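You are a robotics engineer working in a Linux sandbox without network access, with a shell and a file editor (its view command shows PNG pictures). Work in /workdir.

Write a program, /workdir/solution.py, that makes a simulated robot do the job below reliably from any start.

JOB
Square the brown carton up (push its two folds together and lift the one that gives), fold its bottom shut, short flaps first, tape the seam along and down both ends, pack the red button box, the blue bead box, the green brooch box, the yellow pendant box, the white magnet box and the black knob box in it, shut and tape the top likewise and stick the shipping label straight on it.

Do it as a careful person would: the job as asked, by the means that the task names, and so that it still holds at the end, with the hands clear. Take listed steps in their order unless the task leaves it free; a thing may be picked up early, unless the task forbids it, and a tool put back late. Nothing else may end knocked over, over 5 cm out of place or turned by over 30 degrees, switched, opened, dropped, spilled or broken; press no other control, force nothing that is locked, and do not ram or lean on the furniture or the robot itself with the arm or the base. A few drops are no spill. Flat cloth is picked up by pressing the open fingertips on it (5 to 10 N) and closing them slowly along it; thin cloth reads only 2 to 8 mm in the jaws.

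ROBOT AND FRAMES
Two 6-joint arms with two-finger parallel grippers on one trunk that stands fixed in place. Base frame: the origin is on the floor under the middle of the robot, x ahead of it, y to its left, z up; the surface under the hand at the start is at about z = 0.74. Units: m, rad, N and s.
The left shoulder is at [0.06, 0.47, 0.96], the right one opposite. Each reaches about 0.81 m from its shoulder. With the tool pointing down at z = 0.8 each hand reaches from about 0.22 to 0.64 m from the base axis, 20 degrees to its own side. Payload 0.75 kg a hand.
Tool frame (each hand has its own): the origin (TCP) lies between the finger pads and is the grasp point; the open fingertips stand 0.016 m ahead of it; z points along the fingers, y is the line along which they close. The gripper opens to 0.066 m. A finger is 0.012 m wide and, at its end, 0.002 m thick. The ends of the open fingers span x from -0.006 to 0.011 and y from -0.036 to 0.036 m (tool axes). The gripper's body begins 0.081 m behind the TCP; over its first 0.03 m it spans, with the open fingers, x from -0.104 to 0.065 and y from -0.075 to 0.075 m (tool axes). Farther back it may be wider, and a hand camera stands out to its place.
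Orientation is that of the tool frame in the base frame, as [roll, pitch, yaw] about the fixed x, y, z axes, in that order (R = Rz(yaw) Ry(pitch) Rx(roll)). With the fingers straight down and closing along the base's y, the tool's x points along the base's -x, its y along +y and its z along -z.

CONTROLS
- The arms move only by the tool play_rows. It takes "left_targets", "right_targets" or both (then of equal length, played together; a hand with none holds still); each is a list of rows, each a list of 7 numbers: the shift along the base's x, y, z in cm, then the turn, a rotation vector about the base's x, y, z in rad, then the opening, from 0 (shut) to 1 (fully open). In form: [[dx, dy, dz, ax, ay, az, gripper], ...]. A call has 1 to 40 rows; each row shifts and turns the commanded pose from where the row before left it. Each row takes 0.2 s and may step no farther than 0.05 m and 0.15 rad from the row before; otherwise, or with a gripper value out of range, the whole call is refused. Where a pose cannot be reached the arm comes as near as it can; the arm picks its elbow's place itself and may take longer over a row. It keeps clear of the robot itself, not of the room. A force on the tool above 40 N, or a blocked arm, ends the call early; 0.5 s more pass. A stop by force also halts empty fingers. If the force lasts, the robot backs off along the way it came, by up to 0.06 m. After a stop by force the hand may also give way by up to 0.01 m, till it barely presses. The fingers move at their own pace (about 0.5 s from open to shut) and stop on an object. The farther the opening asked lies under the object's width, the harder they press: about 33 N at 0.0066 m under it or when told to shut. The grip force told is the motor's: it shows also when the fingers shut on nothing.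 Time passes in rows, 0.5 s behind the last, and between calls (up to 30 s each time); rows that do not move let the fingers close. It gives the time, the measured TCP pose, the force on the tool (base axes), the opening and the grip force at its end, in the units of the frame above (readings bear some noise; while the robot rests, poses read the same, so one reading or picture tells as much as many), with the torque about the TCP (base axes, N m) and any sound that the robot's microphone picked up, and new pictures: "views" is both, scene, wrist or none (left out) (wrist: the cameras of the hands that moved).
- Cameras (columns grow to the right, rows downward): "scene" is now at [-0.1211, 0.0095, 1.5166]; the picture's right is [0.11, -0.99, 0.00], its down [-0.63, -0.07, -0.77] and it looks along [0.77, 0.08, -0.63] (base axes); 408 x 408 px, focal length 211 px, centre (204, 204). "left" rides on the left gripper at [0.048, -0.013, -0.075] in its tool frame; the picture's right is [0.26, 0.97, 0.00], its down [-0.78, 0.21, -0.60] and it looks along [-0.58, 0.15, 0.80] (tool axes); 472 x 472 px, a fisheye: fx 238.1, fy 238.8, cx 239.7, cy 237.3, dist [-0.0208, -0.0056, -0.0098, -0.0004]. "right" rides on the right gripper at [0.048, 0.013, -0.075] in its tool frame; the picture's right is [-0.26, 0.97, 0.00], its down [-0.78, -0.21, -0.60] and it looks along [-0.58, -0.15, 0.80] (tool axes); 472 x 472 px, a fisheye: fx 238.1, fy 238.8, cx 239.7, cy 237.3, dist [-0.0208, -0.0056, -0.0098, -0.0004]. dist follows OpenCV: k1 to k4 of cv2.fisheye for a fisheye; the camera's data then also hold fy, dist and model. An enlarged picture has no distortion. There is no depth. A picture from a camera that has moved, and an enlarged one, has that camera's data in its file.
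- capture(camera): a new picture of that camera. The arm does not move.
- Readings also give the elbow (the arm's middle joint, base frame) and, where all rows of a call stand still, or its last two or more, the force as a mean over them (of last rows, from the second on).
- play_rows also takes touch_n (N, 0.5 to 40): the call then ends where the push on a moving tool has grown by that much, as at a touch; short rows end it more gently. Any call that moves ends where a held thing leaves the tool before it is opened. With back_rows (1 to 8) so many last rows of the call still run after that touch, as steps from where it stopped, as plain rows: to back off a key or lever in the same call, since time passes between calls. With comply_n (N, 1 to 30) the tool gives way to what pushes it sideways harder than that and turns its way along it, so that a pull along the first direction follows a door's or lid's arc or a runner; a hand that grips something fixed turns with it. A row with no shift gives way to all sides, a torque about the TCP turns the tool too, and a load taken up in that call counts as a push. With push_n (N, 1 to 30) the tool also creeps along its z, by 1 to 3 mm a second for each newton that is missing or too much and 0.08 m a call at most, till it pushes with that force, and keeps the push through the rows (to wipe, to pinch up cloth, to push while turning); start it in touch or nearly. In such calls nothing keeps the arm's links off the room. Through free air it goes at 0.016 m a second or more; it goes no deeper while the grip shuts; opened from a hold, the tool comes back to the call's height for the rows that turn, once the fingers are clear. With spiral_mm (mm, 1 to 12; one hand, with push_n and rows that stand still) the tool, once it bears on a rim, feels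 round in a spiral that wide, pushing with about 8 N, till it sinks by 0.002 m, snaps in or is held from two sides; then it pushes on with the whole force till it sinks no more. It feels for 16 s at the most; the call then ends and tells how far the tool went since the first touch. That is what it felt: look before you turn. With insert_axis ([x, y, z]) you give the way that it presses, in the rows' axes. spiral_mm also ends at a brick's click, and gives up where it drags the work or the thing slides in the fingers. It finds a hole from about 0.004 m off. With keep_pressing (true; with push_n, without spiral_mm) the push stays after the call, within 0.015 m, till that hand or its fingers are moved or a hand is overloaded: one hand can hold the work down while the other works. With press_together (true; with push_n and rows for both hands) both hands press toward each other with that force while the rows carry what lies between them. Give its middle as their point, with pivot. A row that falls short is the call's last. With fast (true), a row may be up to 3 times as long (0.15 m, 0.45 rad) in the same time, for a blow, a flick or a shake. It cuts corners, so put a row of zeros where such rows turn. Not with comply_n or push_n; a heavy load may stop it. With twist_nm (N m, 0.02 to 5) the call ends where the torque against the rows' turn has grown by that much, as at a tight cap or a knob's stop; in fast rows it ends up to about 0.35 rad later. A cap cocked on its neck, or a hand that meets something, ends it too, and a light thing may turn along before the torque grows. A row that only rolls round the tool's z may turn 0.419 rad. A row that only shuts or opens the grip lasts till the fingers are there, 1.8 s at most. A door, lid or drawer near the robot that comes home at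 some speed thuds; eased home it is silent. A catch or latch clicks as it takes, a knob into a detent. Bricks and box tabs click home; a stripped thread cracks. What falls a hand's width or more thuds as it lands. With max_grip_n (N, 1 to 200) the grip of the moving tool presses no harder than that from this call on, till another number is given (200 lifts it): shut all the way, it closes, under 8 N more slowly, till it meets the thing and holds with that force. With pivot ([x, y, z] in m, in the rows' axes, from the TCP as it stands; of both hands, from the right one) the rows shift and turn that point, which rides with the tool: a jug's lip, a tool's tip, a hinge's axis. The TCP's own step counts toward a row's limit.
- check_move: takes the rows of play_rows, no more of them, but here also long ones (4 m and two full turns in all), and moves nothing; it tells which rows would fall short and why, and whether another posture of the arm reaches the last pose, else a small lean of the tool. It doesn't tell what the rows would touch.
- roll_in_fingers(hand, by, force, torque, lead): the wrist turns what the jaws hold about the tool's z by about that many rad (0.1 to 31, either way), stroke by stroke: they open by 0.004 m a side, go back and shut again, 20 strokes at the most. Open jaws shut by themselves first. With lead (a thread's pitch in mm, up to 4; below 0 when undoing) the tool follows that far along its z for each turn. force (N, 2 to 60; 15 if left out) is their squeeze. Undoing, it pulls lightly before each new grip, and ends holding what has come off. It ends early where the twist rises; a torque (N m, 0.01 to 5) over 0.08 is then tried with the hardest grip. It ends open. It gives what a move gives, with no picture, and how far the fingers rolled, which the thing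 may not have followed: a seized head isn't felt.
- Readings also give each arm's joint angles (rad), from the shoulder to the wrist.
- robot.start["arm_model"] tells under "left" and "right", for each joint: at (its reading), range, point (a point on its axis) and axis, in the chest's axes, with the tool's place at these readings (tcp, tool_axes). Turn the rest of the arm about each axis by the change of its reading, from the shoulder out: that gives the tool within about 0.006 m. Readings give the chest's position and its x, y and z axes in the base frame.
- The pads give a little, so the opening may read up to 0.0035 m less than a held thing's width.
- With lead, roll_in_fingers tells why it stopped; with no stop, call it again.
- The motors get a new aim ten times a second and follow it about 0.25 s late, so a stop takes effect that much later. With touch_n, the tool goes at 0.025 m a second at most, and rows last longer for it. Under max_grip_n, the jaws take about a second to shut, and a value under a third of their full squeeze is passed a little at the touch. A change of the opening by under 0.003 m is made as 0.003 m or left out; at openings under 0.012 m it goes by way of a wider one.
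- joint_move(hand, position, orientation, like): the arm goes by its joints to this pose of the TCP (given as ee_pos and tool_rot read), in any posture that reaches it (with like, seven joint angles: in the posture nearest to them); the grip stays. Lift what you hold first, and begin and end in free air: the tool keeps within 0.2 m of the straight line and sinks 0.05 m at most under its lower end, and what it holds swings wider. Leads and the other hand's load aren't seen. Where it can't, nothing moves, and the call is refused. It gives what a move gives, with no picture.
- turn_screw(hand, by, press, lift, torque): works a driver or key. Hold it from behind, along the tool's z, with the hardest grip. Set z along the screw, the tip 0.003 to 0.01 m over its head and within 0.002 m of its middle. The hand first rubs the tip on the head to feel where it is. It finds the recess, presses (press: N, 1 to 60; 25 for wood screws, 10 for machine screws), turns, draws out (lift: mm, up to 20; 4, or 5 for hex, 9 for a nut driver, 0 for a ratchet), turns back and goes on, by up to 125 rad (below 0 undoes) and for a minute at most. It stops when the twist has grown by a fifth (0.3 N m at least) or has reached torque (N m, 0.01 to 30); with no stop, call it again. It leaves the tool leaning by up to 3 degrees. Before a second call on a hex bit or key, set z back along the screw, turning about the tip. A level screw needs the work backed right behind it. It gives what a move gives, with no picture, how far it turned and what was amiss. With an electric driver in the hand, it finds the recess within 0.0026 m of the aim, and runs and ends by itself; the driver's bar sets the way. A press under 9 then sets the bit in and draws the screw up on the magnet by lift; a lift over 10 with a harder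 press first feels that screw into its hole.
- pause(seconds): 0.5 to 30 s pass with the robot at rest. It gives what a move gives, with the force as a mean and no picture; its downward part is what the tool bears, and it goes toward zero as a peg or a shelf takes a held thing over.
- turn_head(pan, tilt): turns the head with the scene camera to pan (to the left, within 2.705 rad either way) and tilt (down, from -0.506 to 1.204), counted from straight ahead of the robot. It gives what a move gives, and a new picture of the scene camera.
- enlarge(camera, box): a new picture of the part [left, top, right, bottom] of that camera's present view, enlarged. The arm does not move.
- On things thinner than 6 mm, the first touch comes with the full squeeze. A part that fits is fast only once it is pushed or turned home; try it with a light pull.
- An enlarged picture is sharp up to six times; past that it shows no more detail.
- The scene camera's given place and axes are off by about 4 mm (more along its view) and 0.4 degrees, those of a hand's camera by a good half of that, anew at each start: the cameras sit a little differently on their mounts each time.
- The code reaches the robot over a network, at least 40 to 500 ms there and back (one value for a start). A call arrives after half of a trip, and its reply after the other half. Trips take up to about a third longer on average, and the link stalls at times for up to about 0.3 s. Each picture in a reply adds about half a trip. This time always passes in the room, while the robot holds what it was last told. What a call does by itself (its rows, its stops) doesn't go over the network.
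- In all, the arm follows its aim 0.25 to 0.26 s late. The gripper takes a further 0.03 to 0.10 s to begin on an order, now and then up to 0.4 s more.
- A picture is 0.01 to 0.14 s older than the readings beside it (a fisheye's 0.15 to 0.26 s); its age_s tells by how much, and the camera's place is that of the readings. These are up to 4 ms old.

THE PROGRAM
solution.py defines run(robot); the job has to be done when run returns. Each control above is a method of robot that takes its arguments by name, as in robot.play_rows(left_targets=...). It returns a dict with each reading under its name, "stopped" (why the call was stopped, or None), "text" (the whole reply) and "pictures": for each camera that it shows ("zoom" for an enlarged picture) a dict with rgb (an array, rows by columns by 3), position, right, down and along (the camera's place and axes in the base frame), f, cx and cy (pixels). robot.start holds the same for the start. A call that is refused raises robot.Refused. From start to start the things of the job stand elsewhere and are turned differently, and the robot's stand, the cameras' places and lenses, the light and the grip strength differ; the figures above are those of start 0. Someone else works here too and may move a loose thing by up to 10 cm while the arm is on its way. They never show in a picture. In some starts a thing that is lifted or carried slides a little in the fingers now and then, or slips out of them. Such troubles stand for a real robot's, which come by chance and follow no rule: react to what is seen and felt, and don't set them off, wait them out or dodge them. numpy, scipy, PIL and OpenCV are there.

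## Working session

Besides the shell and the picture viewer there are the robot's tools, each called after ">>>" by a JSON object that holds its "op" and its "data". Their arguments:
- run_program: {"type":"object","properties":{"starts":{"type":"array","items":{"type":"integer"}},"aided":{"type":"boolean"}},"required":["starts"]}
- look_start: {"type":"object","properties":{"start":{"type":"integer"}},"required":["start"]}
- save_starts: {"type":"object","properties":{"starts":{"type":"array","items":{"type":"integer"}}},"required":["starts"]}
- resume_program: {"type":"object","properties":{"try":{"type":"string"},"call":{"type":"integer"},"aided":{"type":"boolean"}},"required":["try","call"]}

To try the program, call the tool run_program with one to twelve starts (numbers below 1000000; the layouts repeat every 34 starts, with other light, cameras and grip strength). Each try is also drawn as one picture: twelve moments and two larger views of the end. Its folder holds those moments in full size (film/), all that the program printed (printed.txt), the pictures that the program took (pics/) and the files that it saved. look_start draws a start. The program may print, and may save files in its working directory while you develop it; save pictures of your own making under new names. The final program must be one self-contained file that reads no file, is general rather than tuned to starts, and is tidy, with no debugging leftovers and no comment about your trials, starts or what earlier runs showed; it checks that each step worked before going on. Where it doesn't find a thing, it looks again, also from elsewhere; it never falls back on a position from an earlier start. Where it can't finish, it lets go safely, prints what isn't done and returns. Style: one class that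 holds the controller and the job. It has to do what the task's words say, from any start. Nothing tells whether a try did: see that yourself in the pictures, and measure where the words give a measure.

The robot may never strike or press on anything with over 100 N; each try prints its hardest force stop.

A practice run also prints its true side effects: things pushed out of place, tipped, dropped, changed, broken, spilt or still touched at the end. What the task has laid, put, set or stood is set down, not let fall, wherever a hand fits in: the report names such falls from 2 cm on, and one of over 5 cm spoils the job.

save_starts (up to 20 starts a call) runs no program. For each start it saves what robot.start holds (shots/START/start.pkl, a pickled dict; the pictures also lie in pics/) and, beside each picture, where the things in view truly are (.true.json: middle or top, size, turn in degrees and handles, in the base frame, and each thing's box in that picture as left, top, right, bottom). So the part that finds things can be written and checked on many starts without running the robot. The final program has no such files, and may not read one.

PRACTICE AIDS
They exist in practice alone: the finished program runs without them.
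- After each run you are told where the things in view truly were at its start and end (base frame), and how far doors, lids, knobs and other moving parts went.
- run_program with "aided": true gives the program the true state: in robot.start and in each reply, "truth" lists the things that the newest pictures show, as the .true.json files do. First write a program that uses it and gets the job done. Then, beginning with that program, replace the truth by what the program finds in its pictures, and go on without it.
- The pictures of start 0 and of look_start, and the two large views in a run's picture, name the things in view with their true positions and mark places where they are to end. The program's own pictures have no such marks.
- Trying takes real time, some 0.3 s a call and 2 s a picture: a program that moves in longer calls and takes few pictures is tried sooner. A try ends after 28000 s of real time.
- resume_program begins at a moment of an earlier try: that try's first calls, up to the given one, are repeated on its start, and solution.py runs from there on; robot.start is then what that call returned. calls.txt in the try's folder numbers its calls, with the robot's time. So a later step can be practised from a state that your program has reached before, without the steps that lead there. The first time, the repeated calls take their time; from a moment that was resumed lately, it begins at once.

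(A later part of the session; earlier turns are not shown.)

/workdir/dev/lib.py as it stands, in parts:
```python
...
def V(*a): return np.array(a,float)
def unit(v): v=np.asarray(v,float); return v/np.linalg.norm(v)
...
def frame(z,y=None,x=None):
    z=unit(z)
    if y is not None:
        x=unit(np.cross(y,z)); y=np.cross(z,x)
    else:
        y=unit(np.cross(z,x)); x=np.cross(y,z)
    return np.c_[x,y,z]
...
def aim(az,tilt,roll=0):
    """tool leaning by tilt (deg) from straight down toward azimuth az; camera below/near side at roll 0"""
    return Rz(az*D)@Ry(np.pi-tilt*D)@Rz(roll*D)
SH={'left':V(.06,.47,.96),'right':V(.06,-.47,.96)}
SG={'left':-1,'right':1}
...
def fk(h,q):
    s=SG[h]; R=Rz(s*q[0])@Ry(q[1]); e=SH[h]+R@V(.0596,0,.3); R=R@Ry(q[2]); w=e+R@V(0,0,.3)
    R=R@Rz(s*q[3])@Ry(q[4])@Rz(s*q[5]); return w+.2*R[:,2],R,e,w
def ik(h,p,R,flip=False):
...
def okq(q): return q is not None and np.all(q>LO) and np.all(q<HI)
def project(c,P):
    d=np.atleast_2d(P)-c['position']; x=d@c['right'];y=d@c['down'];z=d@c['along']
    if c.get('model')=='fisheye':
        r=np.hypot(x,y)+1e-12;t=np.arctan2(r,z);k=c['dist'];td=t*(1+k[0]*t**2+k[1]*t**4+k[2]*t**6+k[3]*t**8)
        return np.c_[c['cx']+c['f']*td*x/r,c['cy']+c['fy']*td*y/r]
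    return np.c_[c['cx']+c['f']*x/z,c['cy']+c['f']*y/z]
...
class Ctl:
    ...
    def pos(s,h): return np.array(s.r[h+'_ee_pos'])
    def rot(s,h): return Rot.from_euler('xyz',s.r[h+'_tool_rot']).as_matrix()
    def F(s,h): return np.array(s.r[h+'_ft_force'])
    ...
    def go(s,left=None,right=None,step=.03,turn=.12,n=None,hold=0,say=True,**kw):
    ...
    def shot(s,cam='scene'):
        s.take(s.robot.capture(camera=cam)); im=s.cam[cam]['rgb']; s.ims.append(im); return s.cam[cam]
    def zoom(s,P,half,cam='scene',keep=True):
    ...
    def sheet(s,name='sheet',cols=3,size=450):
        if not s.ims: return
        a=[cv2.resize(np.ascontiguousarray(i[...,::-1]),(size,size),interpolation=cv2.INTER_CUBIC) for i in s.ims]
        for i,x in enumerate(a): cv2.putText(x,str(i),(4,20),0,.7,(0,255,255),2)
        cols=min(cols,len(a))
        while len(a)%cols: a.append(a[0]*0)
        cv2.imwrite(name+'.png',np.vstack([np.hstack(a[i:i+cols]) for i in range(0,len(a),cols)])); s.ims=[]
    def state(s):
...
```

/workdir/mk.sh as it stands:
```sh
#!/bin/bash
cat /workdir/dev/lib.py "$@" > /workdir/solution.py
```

View /workdir/v.png

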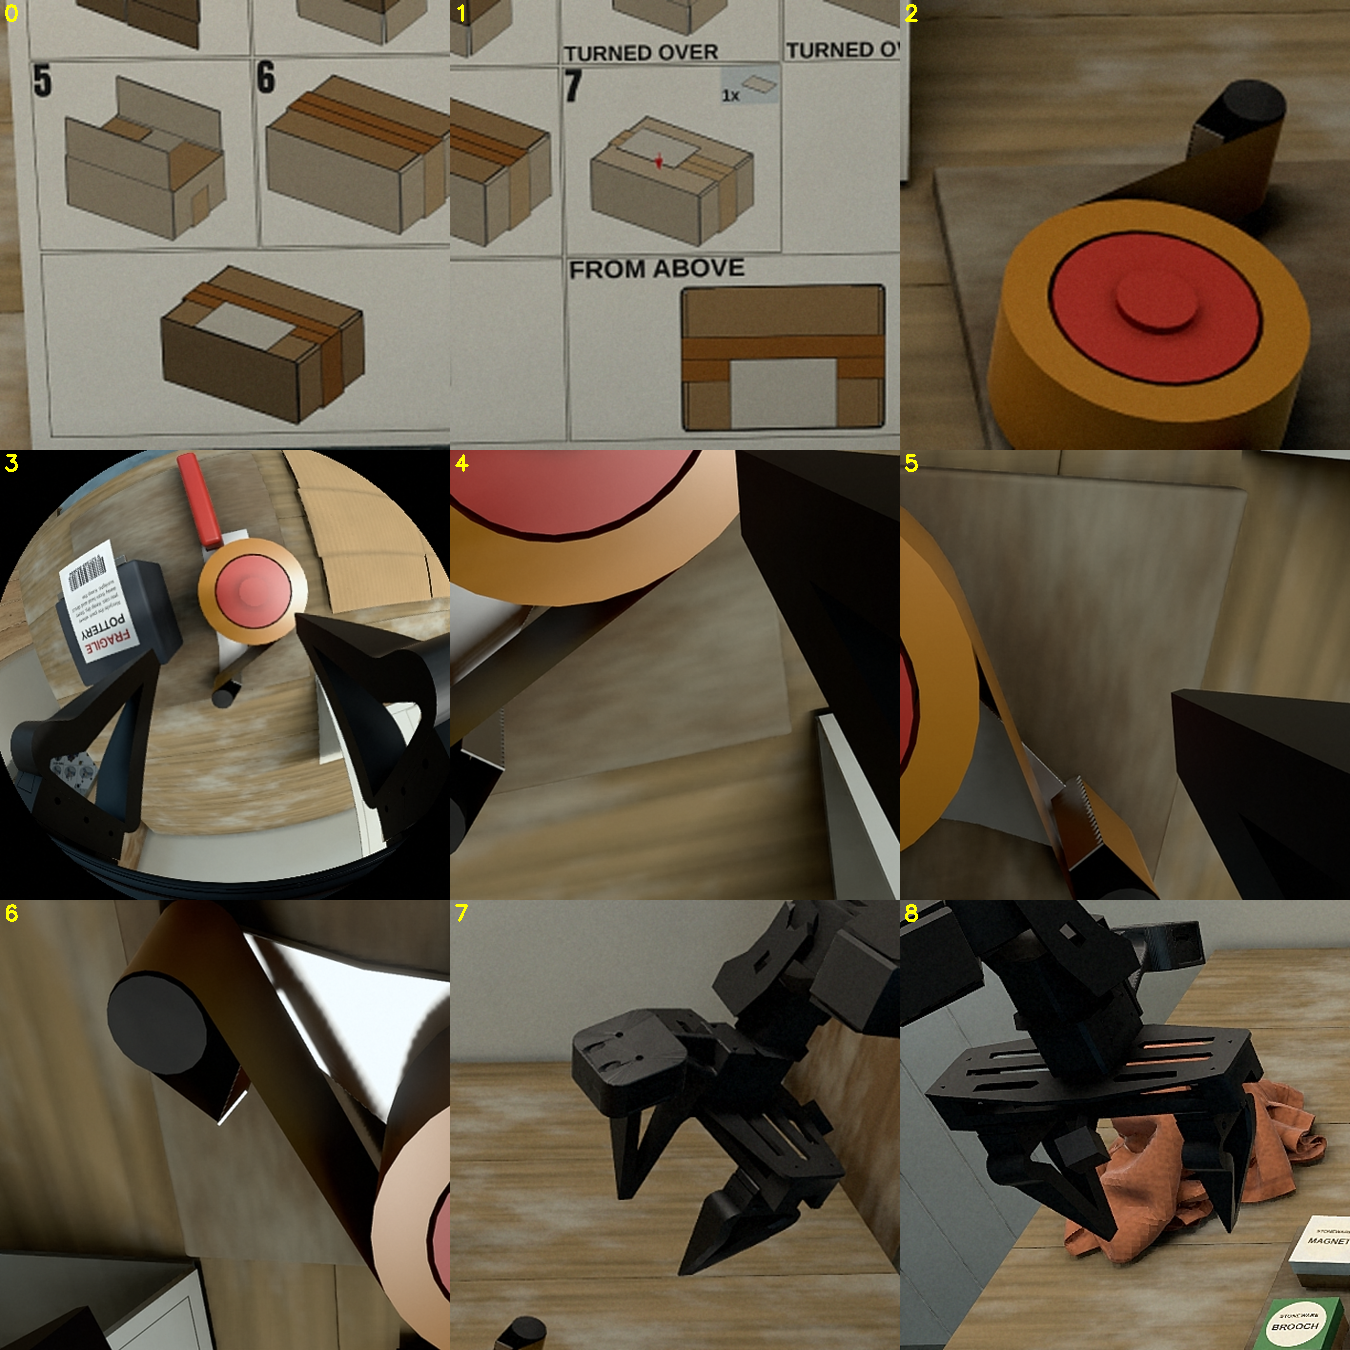

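```bash
cd /workdir; cat > dev/rect.py <<'EOF'
import sys; sys.path.insert(0,'/workdir/dev')
from lib import *
def load(f):
    c=json.load(open(f+'.json')); c={k:(np.array(v) if isinstance(v,list) else v) for k,v in c.items()}
    c['rgb']=cv2.imread(f+'.png')[...,::-1].copy(); return c
def rect(c,x0,x1,y0,y1,z,res=.0005,grid=.02,gamma=1):
    xs=np.arange(x1,x0,-res);ys=np.arange(y1,y0,-res); X,Y=np.meshgrid(xs,ys,indexing='ij')
    uv=project(c,np.c_[X.ravel(),Y.ravel(),np.full(X.size,z)]).astype(np.float32)
    im=cv2.remap(c['rgb'],uv[:,0].reshape(X.shape)-.5,uv[:,1].reshape(X.shape)-.5,cv2.INTER_CUBIC)[...,::-1]
    im=(255*(im/255.)**gamma).astype(np.uint8).copy()
    if grid:
        for x in np.arange(np.ceil(x0/grid)*grid,x1,grid):
            r=int((x1-x)/res); im[r,::4]=(0,255,0); cv2.putText(im,f'{x:.2f}',(0,r),0,.35,(0,255,255),1)
        for y in np.arange(np.ceil(y0/grid)*grid,y1,grid):
            r=min(int((y1-y)/res),im.shape[1]-1); im[::4,r]=(0,255,0); cv2.putText(im,f'{y:.2f}',(r-15,10),0,.3,(0,255,255),1)
    return im
EOF
ls runs/005_start4/pics; python3 -c "
import sys; sys.path.insert(0,'dev')
from rect import *
p='runs/005_start4/pics/'
a=[rect(load(p+n),.34,.70,-.36,-.16,z,gamma=.6) for n,z in [('007_right',.806),('005_zoom',.806),('013_zoom',.806),('007_right',.755)]]
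cv2.imwrite('v.png',np.hstack(a))"
```

```text
000_left.json
000_left.png
000_right.json
000_right.png
000_scene.json
000_scene.png
002_scene.json
002_scene.png
003_zoom.json
003_zoom.png
004_zoom.json
004_zoom.png
005_zoom.json
005_zoom.png
007_right.json
007_right.png
008_zoom.json
008_zoom.png
011_zoom.json
011_zoom.png
015_zoom.json
015_zoom.png
016_zoom.json
016_zoom.png
017_zoom.json
017_zoom.pngTraceback (most recent call last):
  File "<string>", line 5, in <module>
    a=[rect(load(p+n),.34,.70,-.36,-.16,z,gamma=.6) for n,z in [('007_right',.806),('005_zoom',.806),('013_zoom',.806),('007_right',.755)]]
            ~~~~^^^^^
  File "/workdir/dev/rect.py", line 4, in load
    c=json.load(open(f+'.json')); c={k:(np.array(v) if isinstance(v,list) else v) for k,v in c.items()}
                ~~~~^^^^^^^^^^^
FileNotFoundError: [Errno 2] No such file or directory: 'runs/005_start4/pics/013_zoom.json'
```

View /workdir/v.png

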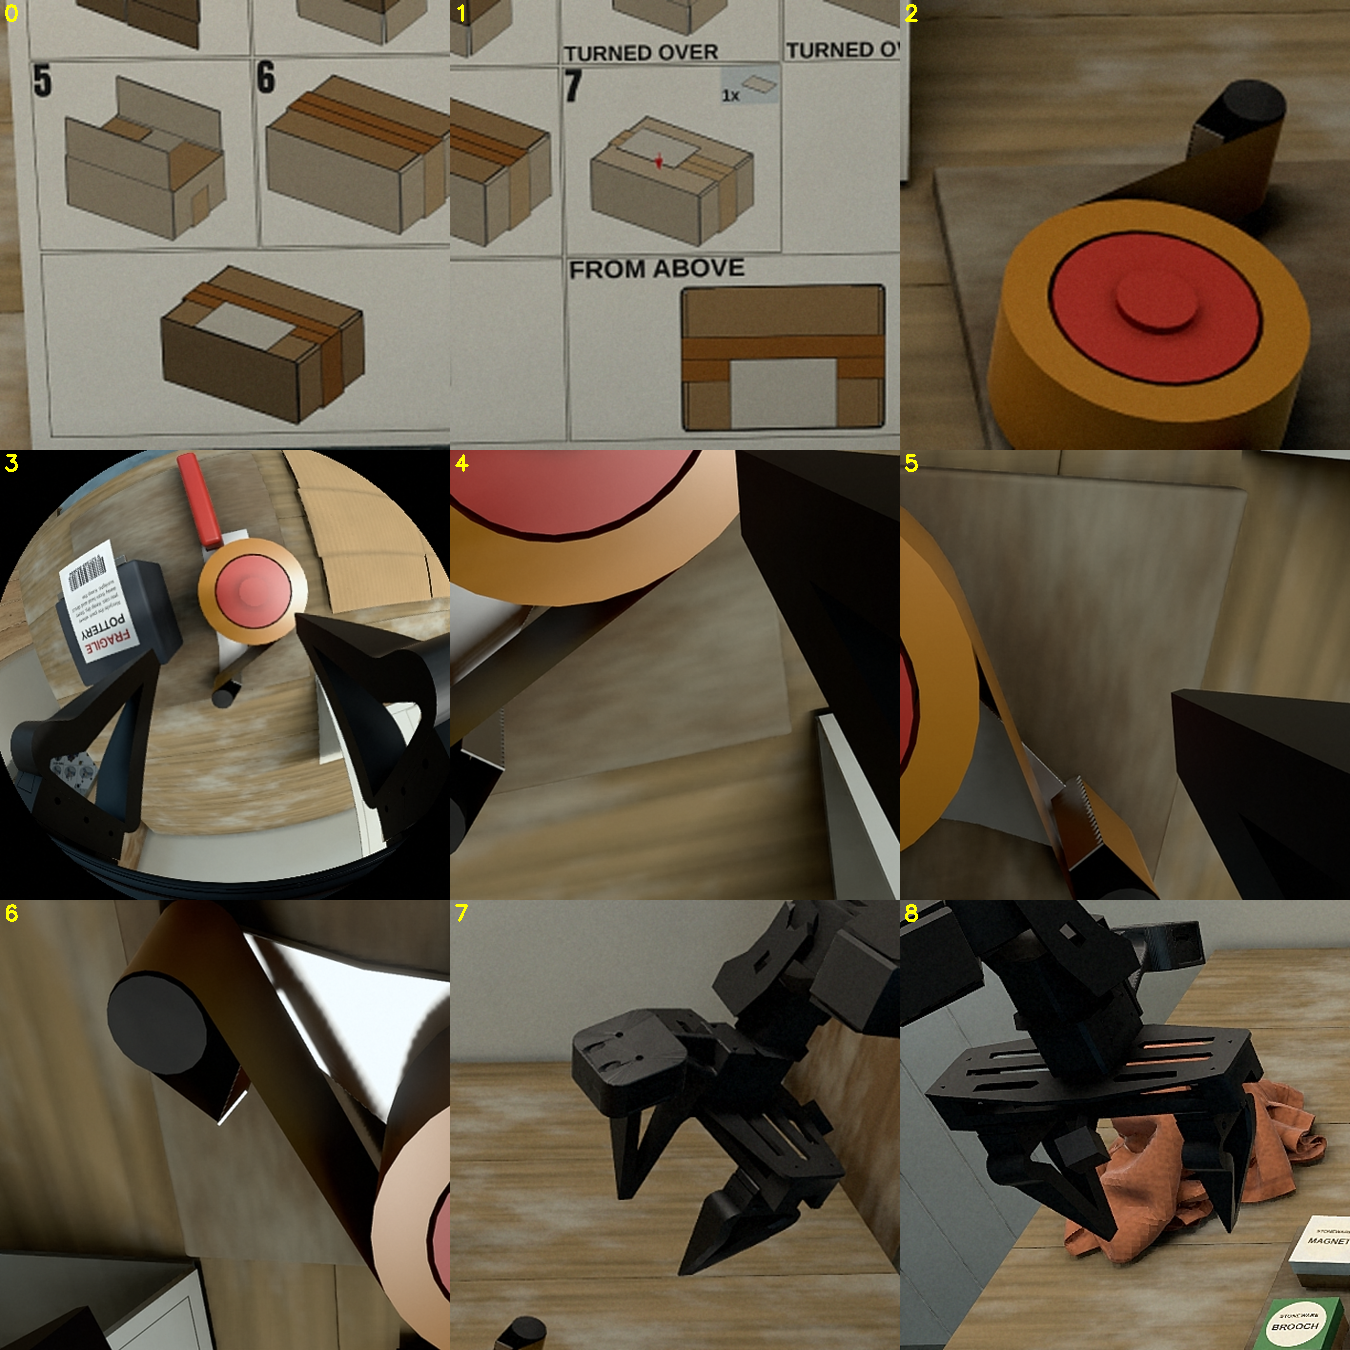

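```bash
cd /workdir; python3 -c "
import sys; sys.path.insert(0,'dev')
from rect import *
p='runs/005_start4/pics/'
a=[rect(load(p+n),.34,.70,-.36,-.16,z,gamma=.6) for n,z in [('007_right',.806),('005_zoom',.806),('015_zoom',.806),('007_right',.755)]]
cv2.imwrite('v.png',np.hstack(a))"
```

```text
(no output)
```

View /workdir/v.png

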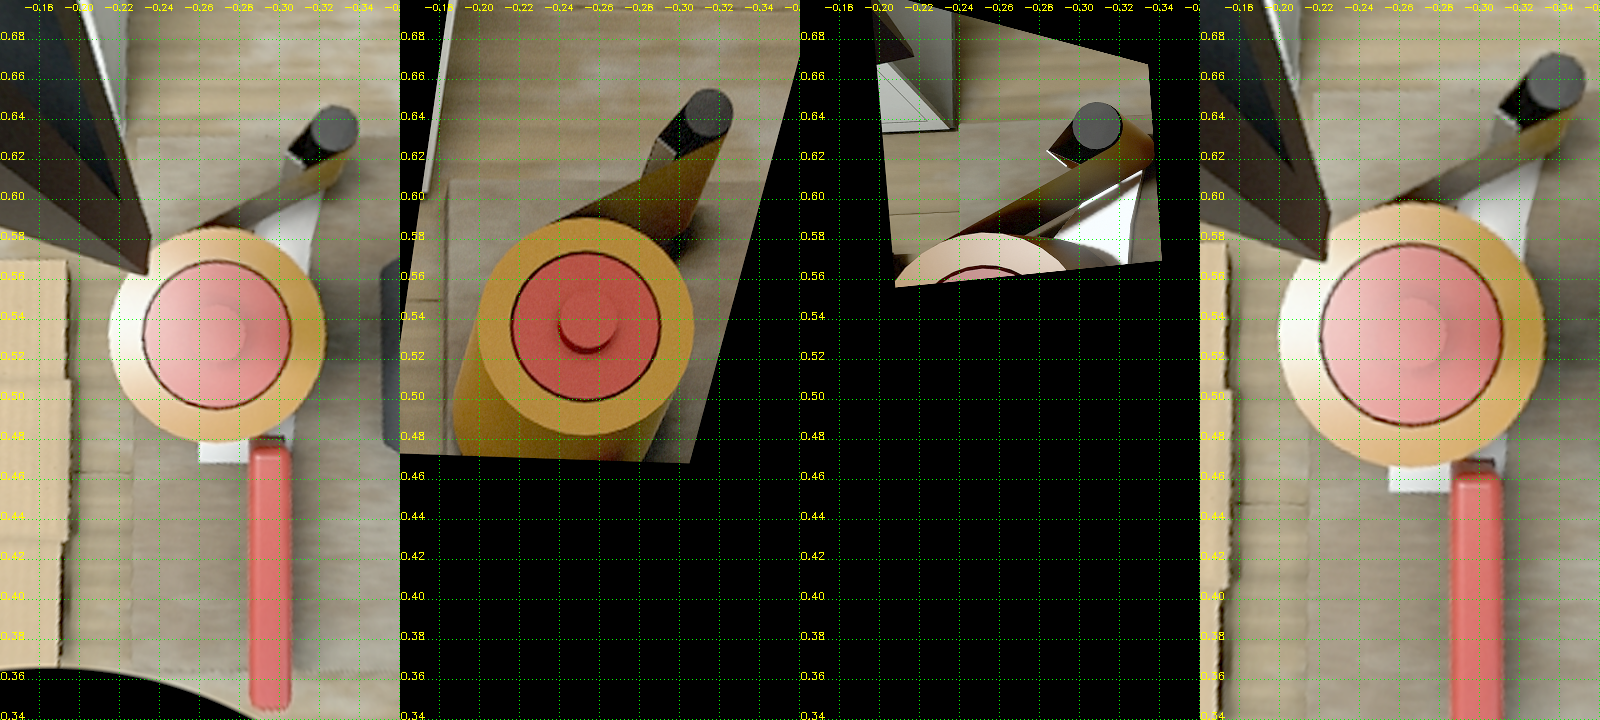

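```bash
cd /workdir; cat > dev/e2.py <<'EOF'
def run(robot):
    c=Ctl(robot)
    x=.465
    RL=aim(-90,10); RR=aim(90,15)
    for h,p,R in(('left',V(x,.225,.76),RL),('right',V(x,-.175,.76),RR),('right',V(x,.0,.9),aim(90,40))): print(ik(h,p,R))
    c.go(left=(V(x,.225,.85),RL,1),right=(V(x,-.175,.85),RR,1))
    c.go(left=(V(x,.225,.775),RL,1),right=(V(x,-.175,.775),RR,1))
    for z in (.765,.76,.755,.75):
        c.go(left=(V(x,.225,z),RL,1),right=(V(x,-.175,z),RR,1),hold=2)
    c.zoom(V(x,0.02,.8),.28)
    c.go(left=(V(x,.212,.756),RL,1),right=(V(x,-.16,.756),RR,1),step=.005)
    c.go(right=(V(x,-.15,.757),RR,1),step=.005)
    c.state()
    for a in (10,20,35,50,70,90):
        t=a*D
        c.go(right=(V(x,-.005-.145*np.cos(t),.757+.145*np.sin(t)),aim(90,15+a/5),1),step=.008)
        c.state()
        if a in(20,50,90): c.zoom(V(x,0.02,.8),.28)
    c.sheet(cols=2,size=600)
EOF
./mk.sh dev/e2.py; cat > lv.sh <<'EOF'
#!/bin/bash
cd /workdir; d=$(ls -d runs/* | tail -1); cp $d/${1:-sheet}.png v.png; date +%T
EOF
chmod +x lv.sh
```

```text
(no output)
```

>>> {"op": "run_program", "data": {"starts": [4], "aided": true}}

```text
start 4: the program ran to its end; ended at 23 s after 25 calls; force stops 0; side effects: carton left is still touched; picture: runs/006_start4/film.png
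truly, at the start (base frame, m): red button box middle [0.395, 0.397, 0.769], turned -87.0 degrees; brown carton inside top [0.423, 0.1, 0.818], turned -90.0 degrees; blue bead box middle [0.395, 0.303, 0.769], turned -94.0 degrees; green brooch box middle [0.485, 0.397, 0.769], turned -89.0 degrees; yellow pendant box middle [0.485, 0.303, 0.769], turned -87.0 degrees; white magnet box middle [0.575, 0.397, 0.769], turned -94.0 degrees; black knob box middle [0.575, 0.303, 0.769], turned -89.0 degrees; shipping label middle [0.5, -0.407, 0.827], turned -90.0 degrees; brown carton back bottom flap middle [0.379, -0.05, 0.751], turned to 0.0 degrees (shut 90.0, open 0.0); brown carton front bottom flap middle [0.379, 0.1, 0.742], turned to 0.0 degrees (shut 90.0, open 0.0); brown carton left bottom flap middle [0.383, 0.13, 0.748], turned to 0.0 degrees (shut 90.0, open 0.0); brown carton back wall middle [0.466, -0.05, 0.751], turned to 178.0 degrees (shut 90.0, open 0.0); brown carton left wall middle [0.465, 0.13, 0.748], turned to 2.0 degrees (shut 90.0, open 0.0); brown carton back top flap middle [0.552, -0.05, 0.751], turned to 0.0 degrees (shut 90.0, open 0.0); brown carton front top flap middle [0.552, 0.1, 0.742], turned to 0.0 degrees (shut 90.0, open 0.0); brown carton left top flap middle [0.548, 0.13, 0.748], turned to 0.0 degrees (shut 90.0, open 0.0)
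truly, at the end (base frame, m): red button box middle [0.395, 0.397, 0.769], turned -87.0 degrees; brown carton inside top [0.425, 0.112, 0.818], turned -91.0 degrees; blue bead box middle [0.395, 0.303, 0.769], turned -94.0 degrees; green brooch box middle [0.485, 0.397, 0.769], turned -89.0 degrees; yellow pendant box middle [0.485, 0.303, 0.769], turned -87.0 degrees; white magnet box middle [0.575, 0.397, 0.769], turned -94.0 degrees; black knob box middle [0.575, 0.303, 0.769], turned -89.0 degrees; shipping label middle [0.5, -0.407, 0.827], turned -90.0 degrees; brown carton left wall middle [0.468, 0.142, 0.748], turned to 2.0 degrees (shut 90.0, open 0.0); brown carton left bottom flap middle [0.386, 0.143, 0.748], turned to 0.0 degrees (shut 90.0, open 0.0); brown carton left top flap middle [0.551, 0.14, 0.748], turned to 0.0 degrees (shut 90.0, open 0.0); order board middle [0.485, 0.35, 0.746], turned -90.0 degrees; brown carton front bottom flap middle [0.381, 0.113, 0.742], turned to 0.0 degrees (shut 90.0, open 0.0); brown carton front top flap middle [0.554, 0.11, 0.742], turned to 0.0 degrees (shut 90.0, open 0.0); brown carton back wall middle [0.465, -0.038, 0.751], turned to 178.0 degrees (shut 90.0, open 0.0); brown carton back bottom flap middle [0.378, -0.037, 0.751], turned to 0.0 degrees (shut 90.0, open 0.0)
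truly, parts that move: brown carton back bottom flap turns from 90 (shut) to 0 (open) degrees: 0 at the start, 0 to 0 on the way, 0 at the end; brown carton front bottom flap turns from 90 (shut) to 0 (open) degrees: 0 at the start, 0 to 0 on the way, 0 at the end; brown carton left bottom flap turns from 90 (shut) to 0 (open) degrees: 0 at the start, 0 to 0 on the way, 0 at the end; brown carton back wall turns from 90 (shut) to 0 (open) degrees: 178 at the start, 178 to 178 on the way, 178 at the end; brown carton left wall turns from 90 (shut) to 0 (open) degrees: 2 at the start, 2 to 2 on the way, 2 at the end; brown carton back top flap turns from 90 (shut) to 0 (open) degrees: 0 at the start, 0 to 0 on the way, 0 at the end; brown carton front top flap turns from 90 (shut) to 0 (open) degrees: 0 at the start, 0 to 0 on the way, 0 at the end; brown carton left top flap turns from 90 (shut) to 0 (open) degrees: 0 at the start, 0 to 0 on the way, 0 at the end
 g0.0
t3 r p[ 0.4654 -0.1738  0.8616] e[ 0.4  1.2 11.6] r[0.4 1.7 0.5] F[1.6 0.9 4.3] w0.0659 g0.0
t4 l p[0.4669 0.2275 0.779 ] e[1.9 2.5 4. ] r[-0.4  0.7 -0.1] F[ 2.1 -0.6  2.3] w0.0659 g0.1
t4 r p[ 0.4639 -0.1742  0.7841] e[-1.1  0.8  9.1] r[0.5 1.9 0.5] F[1.8 1.6 1.3] w0.0659 g0.1
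t6 l p[0.4673 0.2272 0.7671] e[2.3 2.2 2.1] r[-0.4  0.7 -0. ] F[ 2.4 -0.5  2.9] w0.0659 g0.2
t6 r p[ 0.4641 -0.1742  0.7757] e[-0.9  0.8 10.7] r[0.5 1.9 0.5] F[ 0.5 -0.7  2.8] w0.0659 g0.2
t7 l p[0.4674 0.227  0.763 ] e[2.4 2.  3. ] r[-0.5  0.6  0. ] F[ 2.1 -0.4  3.4] w0.0659 g0.1
t7 r p[ 0.4641 -0.1721  0.774 ] e[-0.9  2.9 14. ] r[0.7 1.5 1.2] F[-3.8 -0.8  6.9] w0.0659 g0.0
t8 l p[0.4661 0.2269 0.7565] e[1.1 1.9 1.5] r[-0.5  0.7 -0. ] F[1.6 1.  3.6] w0.0659 g0.0
t8 r p[ 0.4642 -0.1704  0.772 ] e[-0.8  4.6 17. ] r[1.  1.2 1.8] F[-3.   0.6  8.6] w0.0659 g0.0
t9 l p[0.4666 0.2269 0.7562] e[1.6 1.9 6.2] r[-0.5  0.6  0.1] F[-2.6  2.2 10.3] w0.0651 g0.0
t9 r p[ 0.4651 -0.1703  0.7689] e[ 0.1  4.7 18.9] r[1.1 1.1 1.6] F[-5.9 -0.9 10.8] w0.0655 g0.0
t11 l p[0.467  0.2234 0.7565] e[ 2.  11.4  0.5] r[-0.1  0.8  1.1] F[-7.4 10.8  7.9] w0.0659 g0.0
t11 r p[ 0.4627 -0.163   0.7638] e[-2.3 -3.   7.8] r[0.4 2.1 0.5] F[-7.4 -6.4  1.8] w0.0659 g0.0
t12 r p[ 0.4629 -0.1543  0.7645] e[-2.1 -4.3  7.5] r[0.4 2.1 0.4] F[-7.8 -4.9  1.1] w0.0659 g0.0
    btf=0 bw=178 in[0.426, 0.112, 0.818] -91.0 lbf=0 ltf=0 lw=2 rbf=-0
t14 r p[ 0.4592 -0.1506  0.7734] e[-5.8    -2.8029 -8.779 ] r[-0.6  3.2  0.4] F[ 5.7  3.8 -3.3] w0.0659 g0.1
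    bbf=0 bw=178 in[0.426, 0.113, 0.818] -91.0 lbf=0 ltf=0 lw=2 rbf=-0
t15 r p[ 0.4586 -0.1458  0.7953] e[ -6.4     -4.5446 -11.2929] r[-1.   3.2  0.6] F[ 2.4  1.5 -4.2] w0.0659 g0.0
    bbf=0 bw=178 in[0.426, 0.113, 0.818] -91.0 lbf=0 ltf=0 lw=2 rbf=-0
t17 r p[ 0.4592 -0.1301  0.8248] e[ -5.8     -6.323  -15.3686] r[-1.1  3.6  0.3] F[-1.8  0.2 -4.6] w0.0659 g0.2
    bbf=0 bw=178 fbf=0 ftf=0 in[0.426, 0.113, 0.818] -91.0 lbf=0 ltf=0 lw=2
t18 r p[ 0.4607 -0.1047  0.8531] e[ -4.3     -6.4958 -14.9764] r[-1.5  3.6  0.5] F[-1.5 -1.1 -4.8] w0.0659 g0.0
    bbf=0 bw=178 fbf=0 ftf=0 in[0.426, 0.113, 0.818] -91.0 lbf=0 ltf=0 lw=2
t21 r p[ 0.4635 -0.0585  0.8987] e[-1.5    -3.9071  5.4446] r[-0.3  1.8  0.7] F[-8.8 -5.9 -0.6] w0.0659 g0.0
    bbf=0 bw=178 fbf=0 ftf=0 in[0.426, 0.113, 0.818] -91.0 lbf=0 ltf=0 lw=2
t23 r p[ 0.4646 -0.0077  0.906 ] e[-0.4 -2.7  4. ] r[-0.   1.9  0.7] F[-8.6 -8.4 -1. ] w0.0659 g0.1
    bbf=0 bw=178 fbf=0 ftf=0 in[0.426, 0.112, 0.818] -91.0 lbf=0 ltf=0 lw=2
```

```bash
/workdir/lv.sh
```

```text
03:24:34
```

View /workdir/v.png

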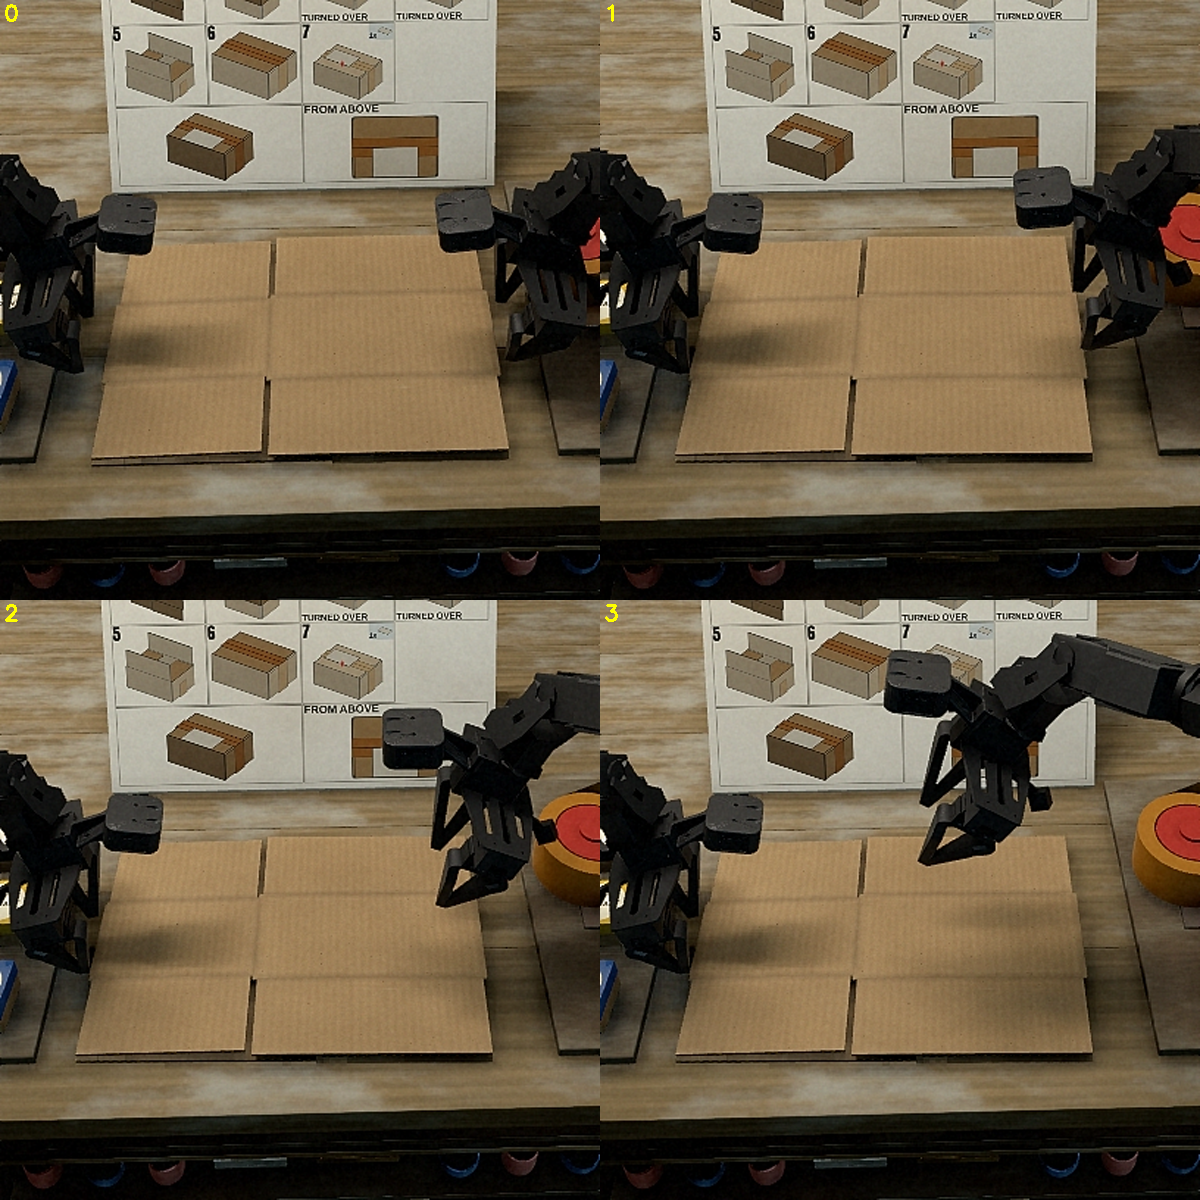

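```bash
cd /workdir; cat > dev/e3.py <<'EOF'
def run(robot):
    c=Ctl(robot); rng=np.random.default_rng(1); log=[]
    c.go(right=(V(.36,-.2,1.05),aim(40,30),1),left=(V(.36,.2,1.05),aim(-40,30),1),say=False)
    q={h:ik(h,c.p[h],c.R[h]) for h in SH}; q0=dict(q)
    for i in range(60):
        W={}
        for h in SH:
            while True:
                amp=[.15,.03,.01,.01][i%4]
                qq=q[h]+rng.uniform(-1,1,6)*amp*V(1,1,1,2,2,2)
                p,R,_,_=fk(h,qq)
                if okq(qq) and p[2]>.9 and p[1]*-SG[h]>.15 and p[0]<.52 and qq[4]>.3 and np.abs(qq-q0[h]).max()<.7: break
            q[h]=qq; W[h]=(p,R,1)
        r=c.go(**W,say=False)
        log.append({h:(q[h],np.array(r[h+'_joint angles'])[[0,1,3,4,5,6]],c.F(h),np.array(r[h+'_ft_torque']),c.pos(h),c.rot(h)) for h in SH})
    pickle.dump(log,open('log.pkl','wb'))
    c.go(left=(V(.3,.45,1.05),aim(0,10),1),say=False)
    P=V(.42,-.08,1.2); views=[]
    c.shot(); C=c.cam['scene']['position']; d=unit(P-C)
    z=unit(np.cross(d,V(0,0,1)))*-1
    for k,(R,g) in enumerate([(frame(z,y=d),1),(frame(z,x=d),1),(frame(z,x=d),0),(frame(z,x=-d),1)]):
        if k==1: R=frame(z,x=d)
        pp=P+.06*z
        if k==3: c.go(right=(pp,frame(z,y=d),g),say=False)
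        c.go(right=(pp,R,g),hold=3); cam=c.zoom(P-.03*z,.17,keep=False); views.append((cam,c.pos('right'),c.rot('right')))
    pickle.dump(views,open('views.pkl','wb'))
    robot.turn_head(pan=2.,tilt=-.4)
EOF
./mk.sh dev/e3.py
```

```text
(no output)
```

>>> {"op": "run_program", "data": {"starts": [4,14]}}

```text
start 4: the program ran to its end; ended at 72 s after 73 calls; force stops 0; side effects: none; picture: runs/007_start4/film.png
truly, at the start (base frame, m): red button box middle [0.395, 0.397, 0.769], turned -87.0 degrees; brown carton inside top [0.423, 0.1, 0.818], turned -90.0 degrees; blue bead box middle [0.395, 0.303, 0.769], turned -94.0 degrees; green brooch box middle [0.485, 0.397, 0.769], turned -89.0 degrees; yellow pendant box middle [0.485, 0.303, 0.769], turned -87.0 degrees; white magnet box middle [0.575, 0.397, 0.769], turned -94.0 degrees; black knob box middle [0.575, 0.303, 0.769], turned -89.0 degrees; shipping label middle [0.5, -0.407, 0.827], turned -90.0 degrees; brown carton back bottom flap middle [0.379, -0.05, 0.751], turned to 0.0 degrees (shut 90.0, open 0.0); brown carton front bottom flap middle [0.379, 0.1, 0.742], turned to 0.0 degrees (shut 90.0, open 0.0); brown carton left bottom flap middle [0.383, 0.13, 0.748], turned to 0.0 degrees (shut 90.0, open 0.0); brown carton back wall middle [0.466, -0.05, 0.751], turned to 178.0 degrees (shut 90.0, open 0.0); brown carton left wall middle [0.465, 0.13, 0.748], turned to 2.0 degrees (shut 90.0, open 0.0); brown carton back top flap middle [0.552, -0.05, 0.751], turned to 0.0 degrees (shut 90.0, open 0.0); brown carton front top flap middle [0.552, 0.1, 0.742], turned to 0.0 degrees (shut 90.0, open 0.0); brown carton left top flap middle [0.548, 0.13, 0.748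], turned to 0.0 degrees (shut 90.0, open 0.0)
truly, at the end (base frame, m): red button box middle [0.395, 0.397, 0.769], turned -87.0 degrees; brown carton inside top [0.423, 0.1, 0.818], turned -90.0 degrees; blue bead box middle [0.395, 0.303, 0.769], turned -94.0 degrees; green brooch box middle [0.485, 0.397, 0.769], turned -89.0 degrees; yellow pendant box middle [0.485, 0.303, 0.769], turned -87.0 degrees; white magnet box middle [0.575, 0.397, 0.769], turned -94.0 degrees; black knob box middle [0.575, 0.303, 0.769], turned -89.0 degrees; shipping label middle [0.5, -0.407, 0.827], turned -90.0 degrees; order board middle [0.485, 0.35, 0.746], turned -90.0 degrees; brown carton left bottom flap middle [0.383, 0.13, 0.748], turned to 0.0 degrees (shut 90.0, open 0.0)
truly, parts that move: brown carton back bottom flap turns from 90 (shut) to 0 (open) degrees: 0 at the start, 0 to 0 on the way, 0 at the end; brown carton front bottom flap turns from 90 (shut) to 0 (open) degrees: 0 at the start, 0 to 0 on the way, 0 at the end; brown carton left bottom flap turns from 90 (shut) to 0 (open) degrees: 0 at the start, 0 to 0 on the way, 0 at the end; brown carton back wall turns from 90 (shut) to 0 (open) degrees: 178 at the start, 178 to 178 on the way, 178 at the end; brown carton left wall turns from 90 (shut) to 0 (open) degrees: 2 at the start, 2 to 2 on the way, 2 at the end; brown carton back top flap turns from 90 (shut) to 0 (open) degrees: 0 at the start, 0 to 0 on the way, 0 at the end; brown carton front top flap turns from 90 (shut) to 0 (open) degrees: 0 at the start, 0 to 0 on the way, 0 at the end; brown carton left top flap turns from 90 (shut) to 0 (open) degrees: 0 at the start, 0 to 0 on the way, 0 at the end
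t63 r p[ 0.4419 -0.2387  1.2778] e[  13.4393 -218.1005   77.8   ] r[ 41.5  46.6 -41.2] F[ 0.9 -0.3  4. ] w0.0659 g0.1
   STOP None ['right hand out of reach, approached as far as the arm can: row 9 (row 9: joint 4 at its end (1 is at the shoulder); short by 0.021 m and 0.122 rad)']
t64 r p[ 0.4433 -0.2383  1.2686] e[  14.8393 -217.7005   68.6   ] r[-12.2 -23.1 -51.3] F[-3.9 -1.5 -3.3] w0.0659 g0.0
   STOP None ["right hand out of reach, approached as far as the arm can: row 2 (row 2: the arm can't take that pose from this posture; short by 0.0 m and 0.087 rad)"]
t66 r p[ 0.4431 -0.2379  1.2682] e[  14.6393 -217.3005   68.2   ] r[-12.2 -22.5 -51.2] F[-2.5 -1.8 -1.6] w0.0000 g25.9
t69 r p[ 0.4387 -0.2352  1.2786] e[  10.2393 -214.6005   78.6   ] r[ 84.  115.   -1.3] F[0.4 0.  2.9] w0.0659 g0.1
   STOP None ['right hand out of reach, approached as far as the arm can: row 1 (row 1: joint 4 at its end (1 is at the shoulder); short by 0.002 m and 0.052 rad)']

start 14: the program ran to its end; ended at 86 s after 73 calls; force stops 0; side effects: none; picture: runs/007_start14/film.png
truly, at the start (base frame, m): brown carton middle [0.464, 0.017, 0.742], turned -90.0 degrees; red button box middle [0.491, 0.257, 0.769], turned 97.0 degrees; brown carton inside top [0.422, 0.017, 0.818], turned -90.0 degrees; blue bead box middle [0.484, 0.351, 0.769], turned 90.0 degrees; green brooch box middle [0.401, 0.251, 0.769], turned 95.0 degrees; yellow pendant box middle [0.395, 0.345, 0.769], turned 97.0 degrees; white magnet box middle [0.311, 0.245, 0.769], turned 90.0 degrees; black knob box middle [0.305, 0.339, 0.769], turned 95.0 degrees; shipping label middle [0.466, -0.467, 0.827], turned -90.0 degrees; order board middle [0.398, 0.298, 0.746], turned 94.0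 degrees; brown carton front bottom flap middle [0.378, 0.017, 0.742], turned to 0.0 degrees (shut 90.0, open 0.0); brown carton back bottom flap middle [0.377, -0.132, 0.751], turned to 0.0 degrees (shut 90.0, open 0.0); brown carton left bottom flap middle [0.382, 0.048, 0.748], turned to 0.0 degrees (shut 90.0, open 0.0); orange t-shirt middle [0.659, 0.521, 0.775], its own corners (two of the hem, then the upper outer ends) [[0.579, 0.526, 0.742], [0.656, 0.545, 0.741], [0.676, 0.421, 0.741], [0.599, 0.593, 0.743]], the middle of its top edge [0.752, 0.469, 0.742], 18% lying open; brown carton left wall middle [0.464, 0.047, 0.748], turned to 2.0 degrees (shut 90.0, open 0.0); brown carton back wall middle [0.463, -0.133, 0.751], turned to 178.0 degrees (shut 90.0, open 0.0)
truly, at the end (base frame, m): brown carton middle [0.464, 0.017, 0.742], turned -90.0 degrees; red button box middle [0.491, 0.257, 0.769], turned 97.0 degrees; brown carton inside top [0.422, 0.017, 0.818], turned -90.0 degrees; blue bead box middle [0.484, 0.351, 0.769], turned 90.0 degrees; green brooch box middle [0.401, 0.251, 0.769], turned 95.0 degrees; yellow pendant box middle [0.395, 0.345, 0.769], turned 97.0 degrees; white magnet box middle [0.311, 0.245, 0.769], turned 90.0 degrees; black knob box middle [0.305, 0.339, 0.769], turned 95.0 degrees; order board middle [0.398, 0.298, 0.746], turned 94.0 degrees
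truly, parts that move: brown carton front bottom flap turns from 90 (shut) to 0 (open) degrees: 0 at the start, 0 to 0 on the way, 0 at the end; brown carton back bottom flap turns from 90 (shut) to 0 (open) degrees: 0 at the start, 0 to 0 on the way, 0 at the end; brown carton left bottom flap turns from 90 (shut) to 0 (open) degrees: 0 at the start, 0 to 0 on the way, 0 at the end; brown carton left wall turns from 90 (shut) to 0 (open) degrees: 2 at the start, 2 to 2 on the way, 2 at the end; brown carton back wall turns from 90 (shut) to 0 (open) degrees: 178 at the start, 178 to 178 on the way, 178 at the end; brown carton back top flap turns from 90 (shut) to 0 (open) degrees: 0 at the start, 0 to 0 on the way, 0 at the end; brown carton left top flap turns from 90 (shut) to 0 (open) degrees: 0 at the start, 0 to 0 on the way, 0 at the end; brown carton front top flap turns from 90 (shut) to 0 (open) degrees: 0 at the start, 0 to 0 on the way, 0 at the end
t75 r p[ 0.4369 -0.2375  1.2739] e[   9.0336 -216.9821   73.9   ] r[ 42.5  47.3 -40.6] F[ 0.2 -0.2  4.3] w0.0660 g0.1
   STOP None ['right hand out of reach, approached as far as the arm can: row 9 (row 9: joint 4 at its end (1 is at the shoulder); short by 0.008 m and 0.052 rad)']
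t77 r p[ 0.4398 -0.2341  1.261 ] e[  11.9336 -213.5821   61.    ] r[-11.6 -19.6 -51. ] F[-4.1 -0.3 -3.7] w0.0660 g0.1
   STOP None ["right hand out of reach, approached as far as the arm can: row 3 (row 3: the arm can't take that pose from this posture; short by 0.001 m and 0.105 rad)"]
t80 r p[ 0.44   -0.2345  1.2605] e[  12.1336 -213.9821   60.5   ] r[-11.6 -19.1 -51.2] F[-3.9 -2.3 -1.7] w0.0000 g17.7
t83 r p[ 0.4398 -0.2345  1.2642] e[  11.9336 -213.9821   64.2   ] r[ 87.8 131.9 -11.8] F[ 0.5 -0.3 -0.1] w0.0656 g0.0
   STOP None ["right hand out of reach, approached as far as the arm can: row 1 (row 1: the arm can't take that pose from this posture; short by 0.0 m and 0.105 rad)"]
```

```bash
cd /workdir; cat > dev/fr.py <<'EOF'
import sys; sys.path.insert(0,'/workdir/dev')
from lib import *
for run in ['007_start4','007_start14']:
    log=pickle.load(open(f'runs/{run}/log.pkl','rb'))
    for h in SH:
        qc=np.array([l[h][0] for l in log]);qm=np.array([l[h][1] for l in log]); e=qm-qc
        dq=np.diff(qm,axis=0,prepend=qm[:1])
        print(run,h,'fk err',np.abs([fk(h,l[h][1])[0]-l[h][4] for l in log]).max(0))
        for j in range(6):
            up=dq[:,j]>.004;dn=dq[:,j]<-.004
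            print(j,'up %.4f±%.4f  dn %.4f±%.4f  range %.4f %.4f'%(e[up,j].mean(),e[up,j].std(),e[dn,j].mean(),e[dn,j].std(),e[:,j].min(),e[:,j].max()),up.sum(),dn.sum())
log=pickle.load(open(f'runs/007_start4/log.pkl','rb'))
h='right'
for l in log[:24]: print(np.round(l[h][0][:3],3),np.round((l[h][1]-l[h][0])*1000),l[h][2])
EOF
python3 dev/fr.py
```

```text
007_start4 left fk err [0.0005 0.0006 0.0009]
0 up -0.0083±0.0041  dn -0.0034±0.0041  range -0.0185 0.0059 24 18
1 up -0.0070±0.0038  dn 0.0144±0.0044  range -0.0145 0.0213 12 14
2 up -0.0093±0.0046  dn 0.0052±0.0037  range -0.0192 0.0113 17 14
3 up 0.0020±0.0036  dn 0.0097±0.0045  range -0.0046 0.0268 19 27
4 up -0.0032±0.0061  dn 0.0049±0.0035  range -0.0155 0.0102 26 20
5 up -0.0123±0.0067  dn -0.0074±0.0060  range -0.0299 0.0044 26 23
007_start4 right fk err [0.0006 0.0007 0.0011]
0 up -0.0205±0.0043  dn -0.0164±0.0053  range -0.0285 -0.0068 16 28
1 up 0.0022±0.0106  dn 0.0308±0.0072  range -0.0079 0.0435 9 14
2 up -0.0543±0.0181  dn -0.0373±0.0164  range -0.0778 -0.0083 15 17
3 up 0.0803±0.0369  dn 0.0975±0.0403  range 0.0365 0.2018 22 25
4 up 0.0324±0.0105  dn 0.0366±0.0116  range 0.0078 0.0647 22 23
5 up -0.0902±0.0396  dn -0.0900±0.0394  range -0.1901 -0.0400 25 26
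007_start14 left fk err [0.0006 0.0004 0.0007]
0 up -0.0101±0.0038  dn -0.0032±0.0042  range -0.0156 0.0034 19 20
1 up -0.0115±0.0019  dn 0.0096±0.0034  range -0.0174 0.0171 12 15
2 up -0.0142±0.0035  dn -0.0027±0.0029  range -0.0195 0.0054 18 12
3 up 0.0018±0.0043  dn 0.0108±0.0040  range -0.0054 0.0166 19 24
4 up 0.0034±0.0036  dn 0.0116±0.0038  range -0.0033 0.0171 24 15
5 up -0.0106±0.0071  dn -0.0059±0.0065  range -0.0230 0.0056 27 22
007_start14 right fk err [0.0007 0.0006 0.0012]
0 up -0.0157±0.0020  dn -0.0108±0.0049  range -0.0213 -0.0011 15 27
1 up -0.0014±0.0094  dn 0.0266±0.0058  range -0.0149 0.0375 9 15
2 up -0.0424±0.0147  dn -0.0241±0.0133  range -0.0638 -0.0013 16 12
3 up 0.0664±0.0330  dn 0.0853±0.0386  range 0.0265 0.1566 24 27
4 up 0.0277±0.0078  dn 0.0316±0.0102  range 0.0078 0.0527 20 26
5 up -0.0811±0.0355  dn -0.0704±0.0332  range -0.1561 -0.0242 25 22
[ 0.693 -0.088  1.828] [-12.  -6.  -8.  60.  31. -51.] [-5.6 -3.3 -2.7]
[ 0.721 -0.074  1.831] [-14.  -6. -12.  58.  30. -59.] [-4.9 -4.  -1.8]
[ 0.712 -0.074  1.83 ] [-10.  -5. -18.  63.  24. -61.] [-4.5 -4.7 -3.7]
[ 0.705 -0.067  1.834] [-14.  -8. -22.  55.  29. -65.] [-1.4 -2.4  1. ]
[ 0.637 -0.215  1.877] [-17.  21. -30.  44.  20. -43.] [5.4 3.9 2.3]
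[ 0.661 -0.22   1.883] [-29.  23. -33.  59.  24. -61.] [6. 4. 1.]
[ 0.667 -0.228  1.889] [-23.  22. -34.  50.  29. -51.] [6.7 3.1 2.9]
[ 0.659 -0.226  1.887] [-13.  18. -32.  37.  23. -43.] [4.2 4.1 1.6]
[ 0.808 -0.303  1.814] [-21.  24. -25.  72.  31. -71.] [ 0.3 -1.  -3.6]
[ 0.813 -0.282  1.827] [-24.   3. -36.  79.  25. -80.] [1.4 2.5 4.2]
[ 0.823 -0.277  1.833] [-25.  -4. -34.  72.  24. -81.] [0.1 0.6 1. ]
[ 0.823 -0.271  1.829] [-24.  -5. -31.  76.  23. -73.] [-1.1 -1.2  1.3]
[ 0.729 -0.303  1.749] [-10.  20. -11.  45.  11. -47.] [-0.3  1.7 -2.9]
[ 0.711 -0.274  1.764] [ -8.  -7. -27.  43.   8. -42.] [ 0.5 -0.2  2.3]
[ 0.716 -0.275  1.758] [-13.  -3. -20.  43.  25. -43.] [-3.4 -2.8 -1.8]
[ 0.713 -0.27   1.749] [-10.  -2. -16.  43.  21. -44.] [-4.9 -4.2 -4.1]
[ 0.822 -0.2    1.78 ] [-10.  -6. -35.  44.  22. -40.] [-0.8 -1.4  0.5]
[ 0.794 -0.219  1.79 ] [-10.  15. -29.  45.  26. -55.] [4.1 4.6 2.7]
[ 0.785 -0.226  1.784] [ -7.  22. -23.  41.  26. -48.] [-0.4 -0.8 -3.3]
[ 0.777 -0.228  1.776] [-11.  24. -24.  48.  30. -48.] [-1.3  0.5 -3.2]
[ 0.692 -0.254  1.765] [-13.  31. -30.  49.  37. -48.] [ 0.4  1.6 -1.9]
[ 0.67  -0.261  1.755] [-19.  31. -25.  57.  35. -52.] [ 1.1  1.1 -2.6]
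[ 0.673 -0.259  1.746] [-22.  29. -29.  58.  30. -64.] [ 0.2 -0.5 -4.7]
[ 0.676 -0.25   1.743] [-23.  20. -29.  60.  41. -58.] [-1.7 -1.3 -3.8]
```

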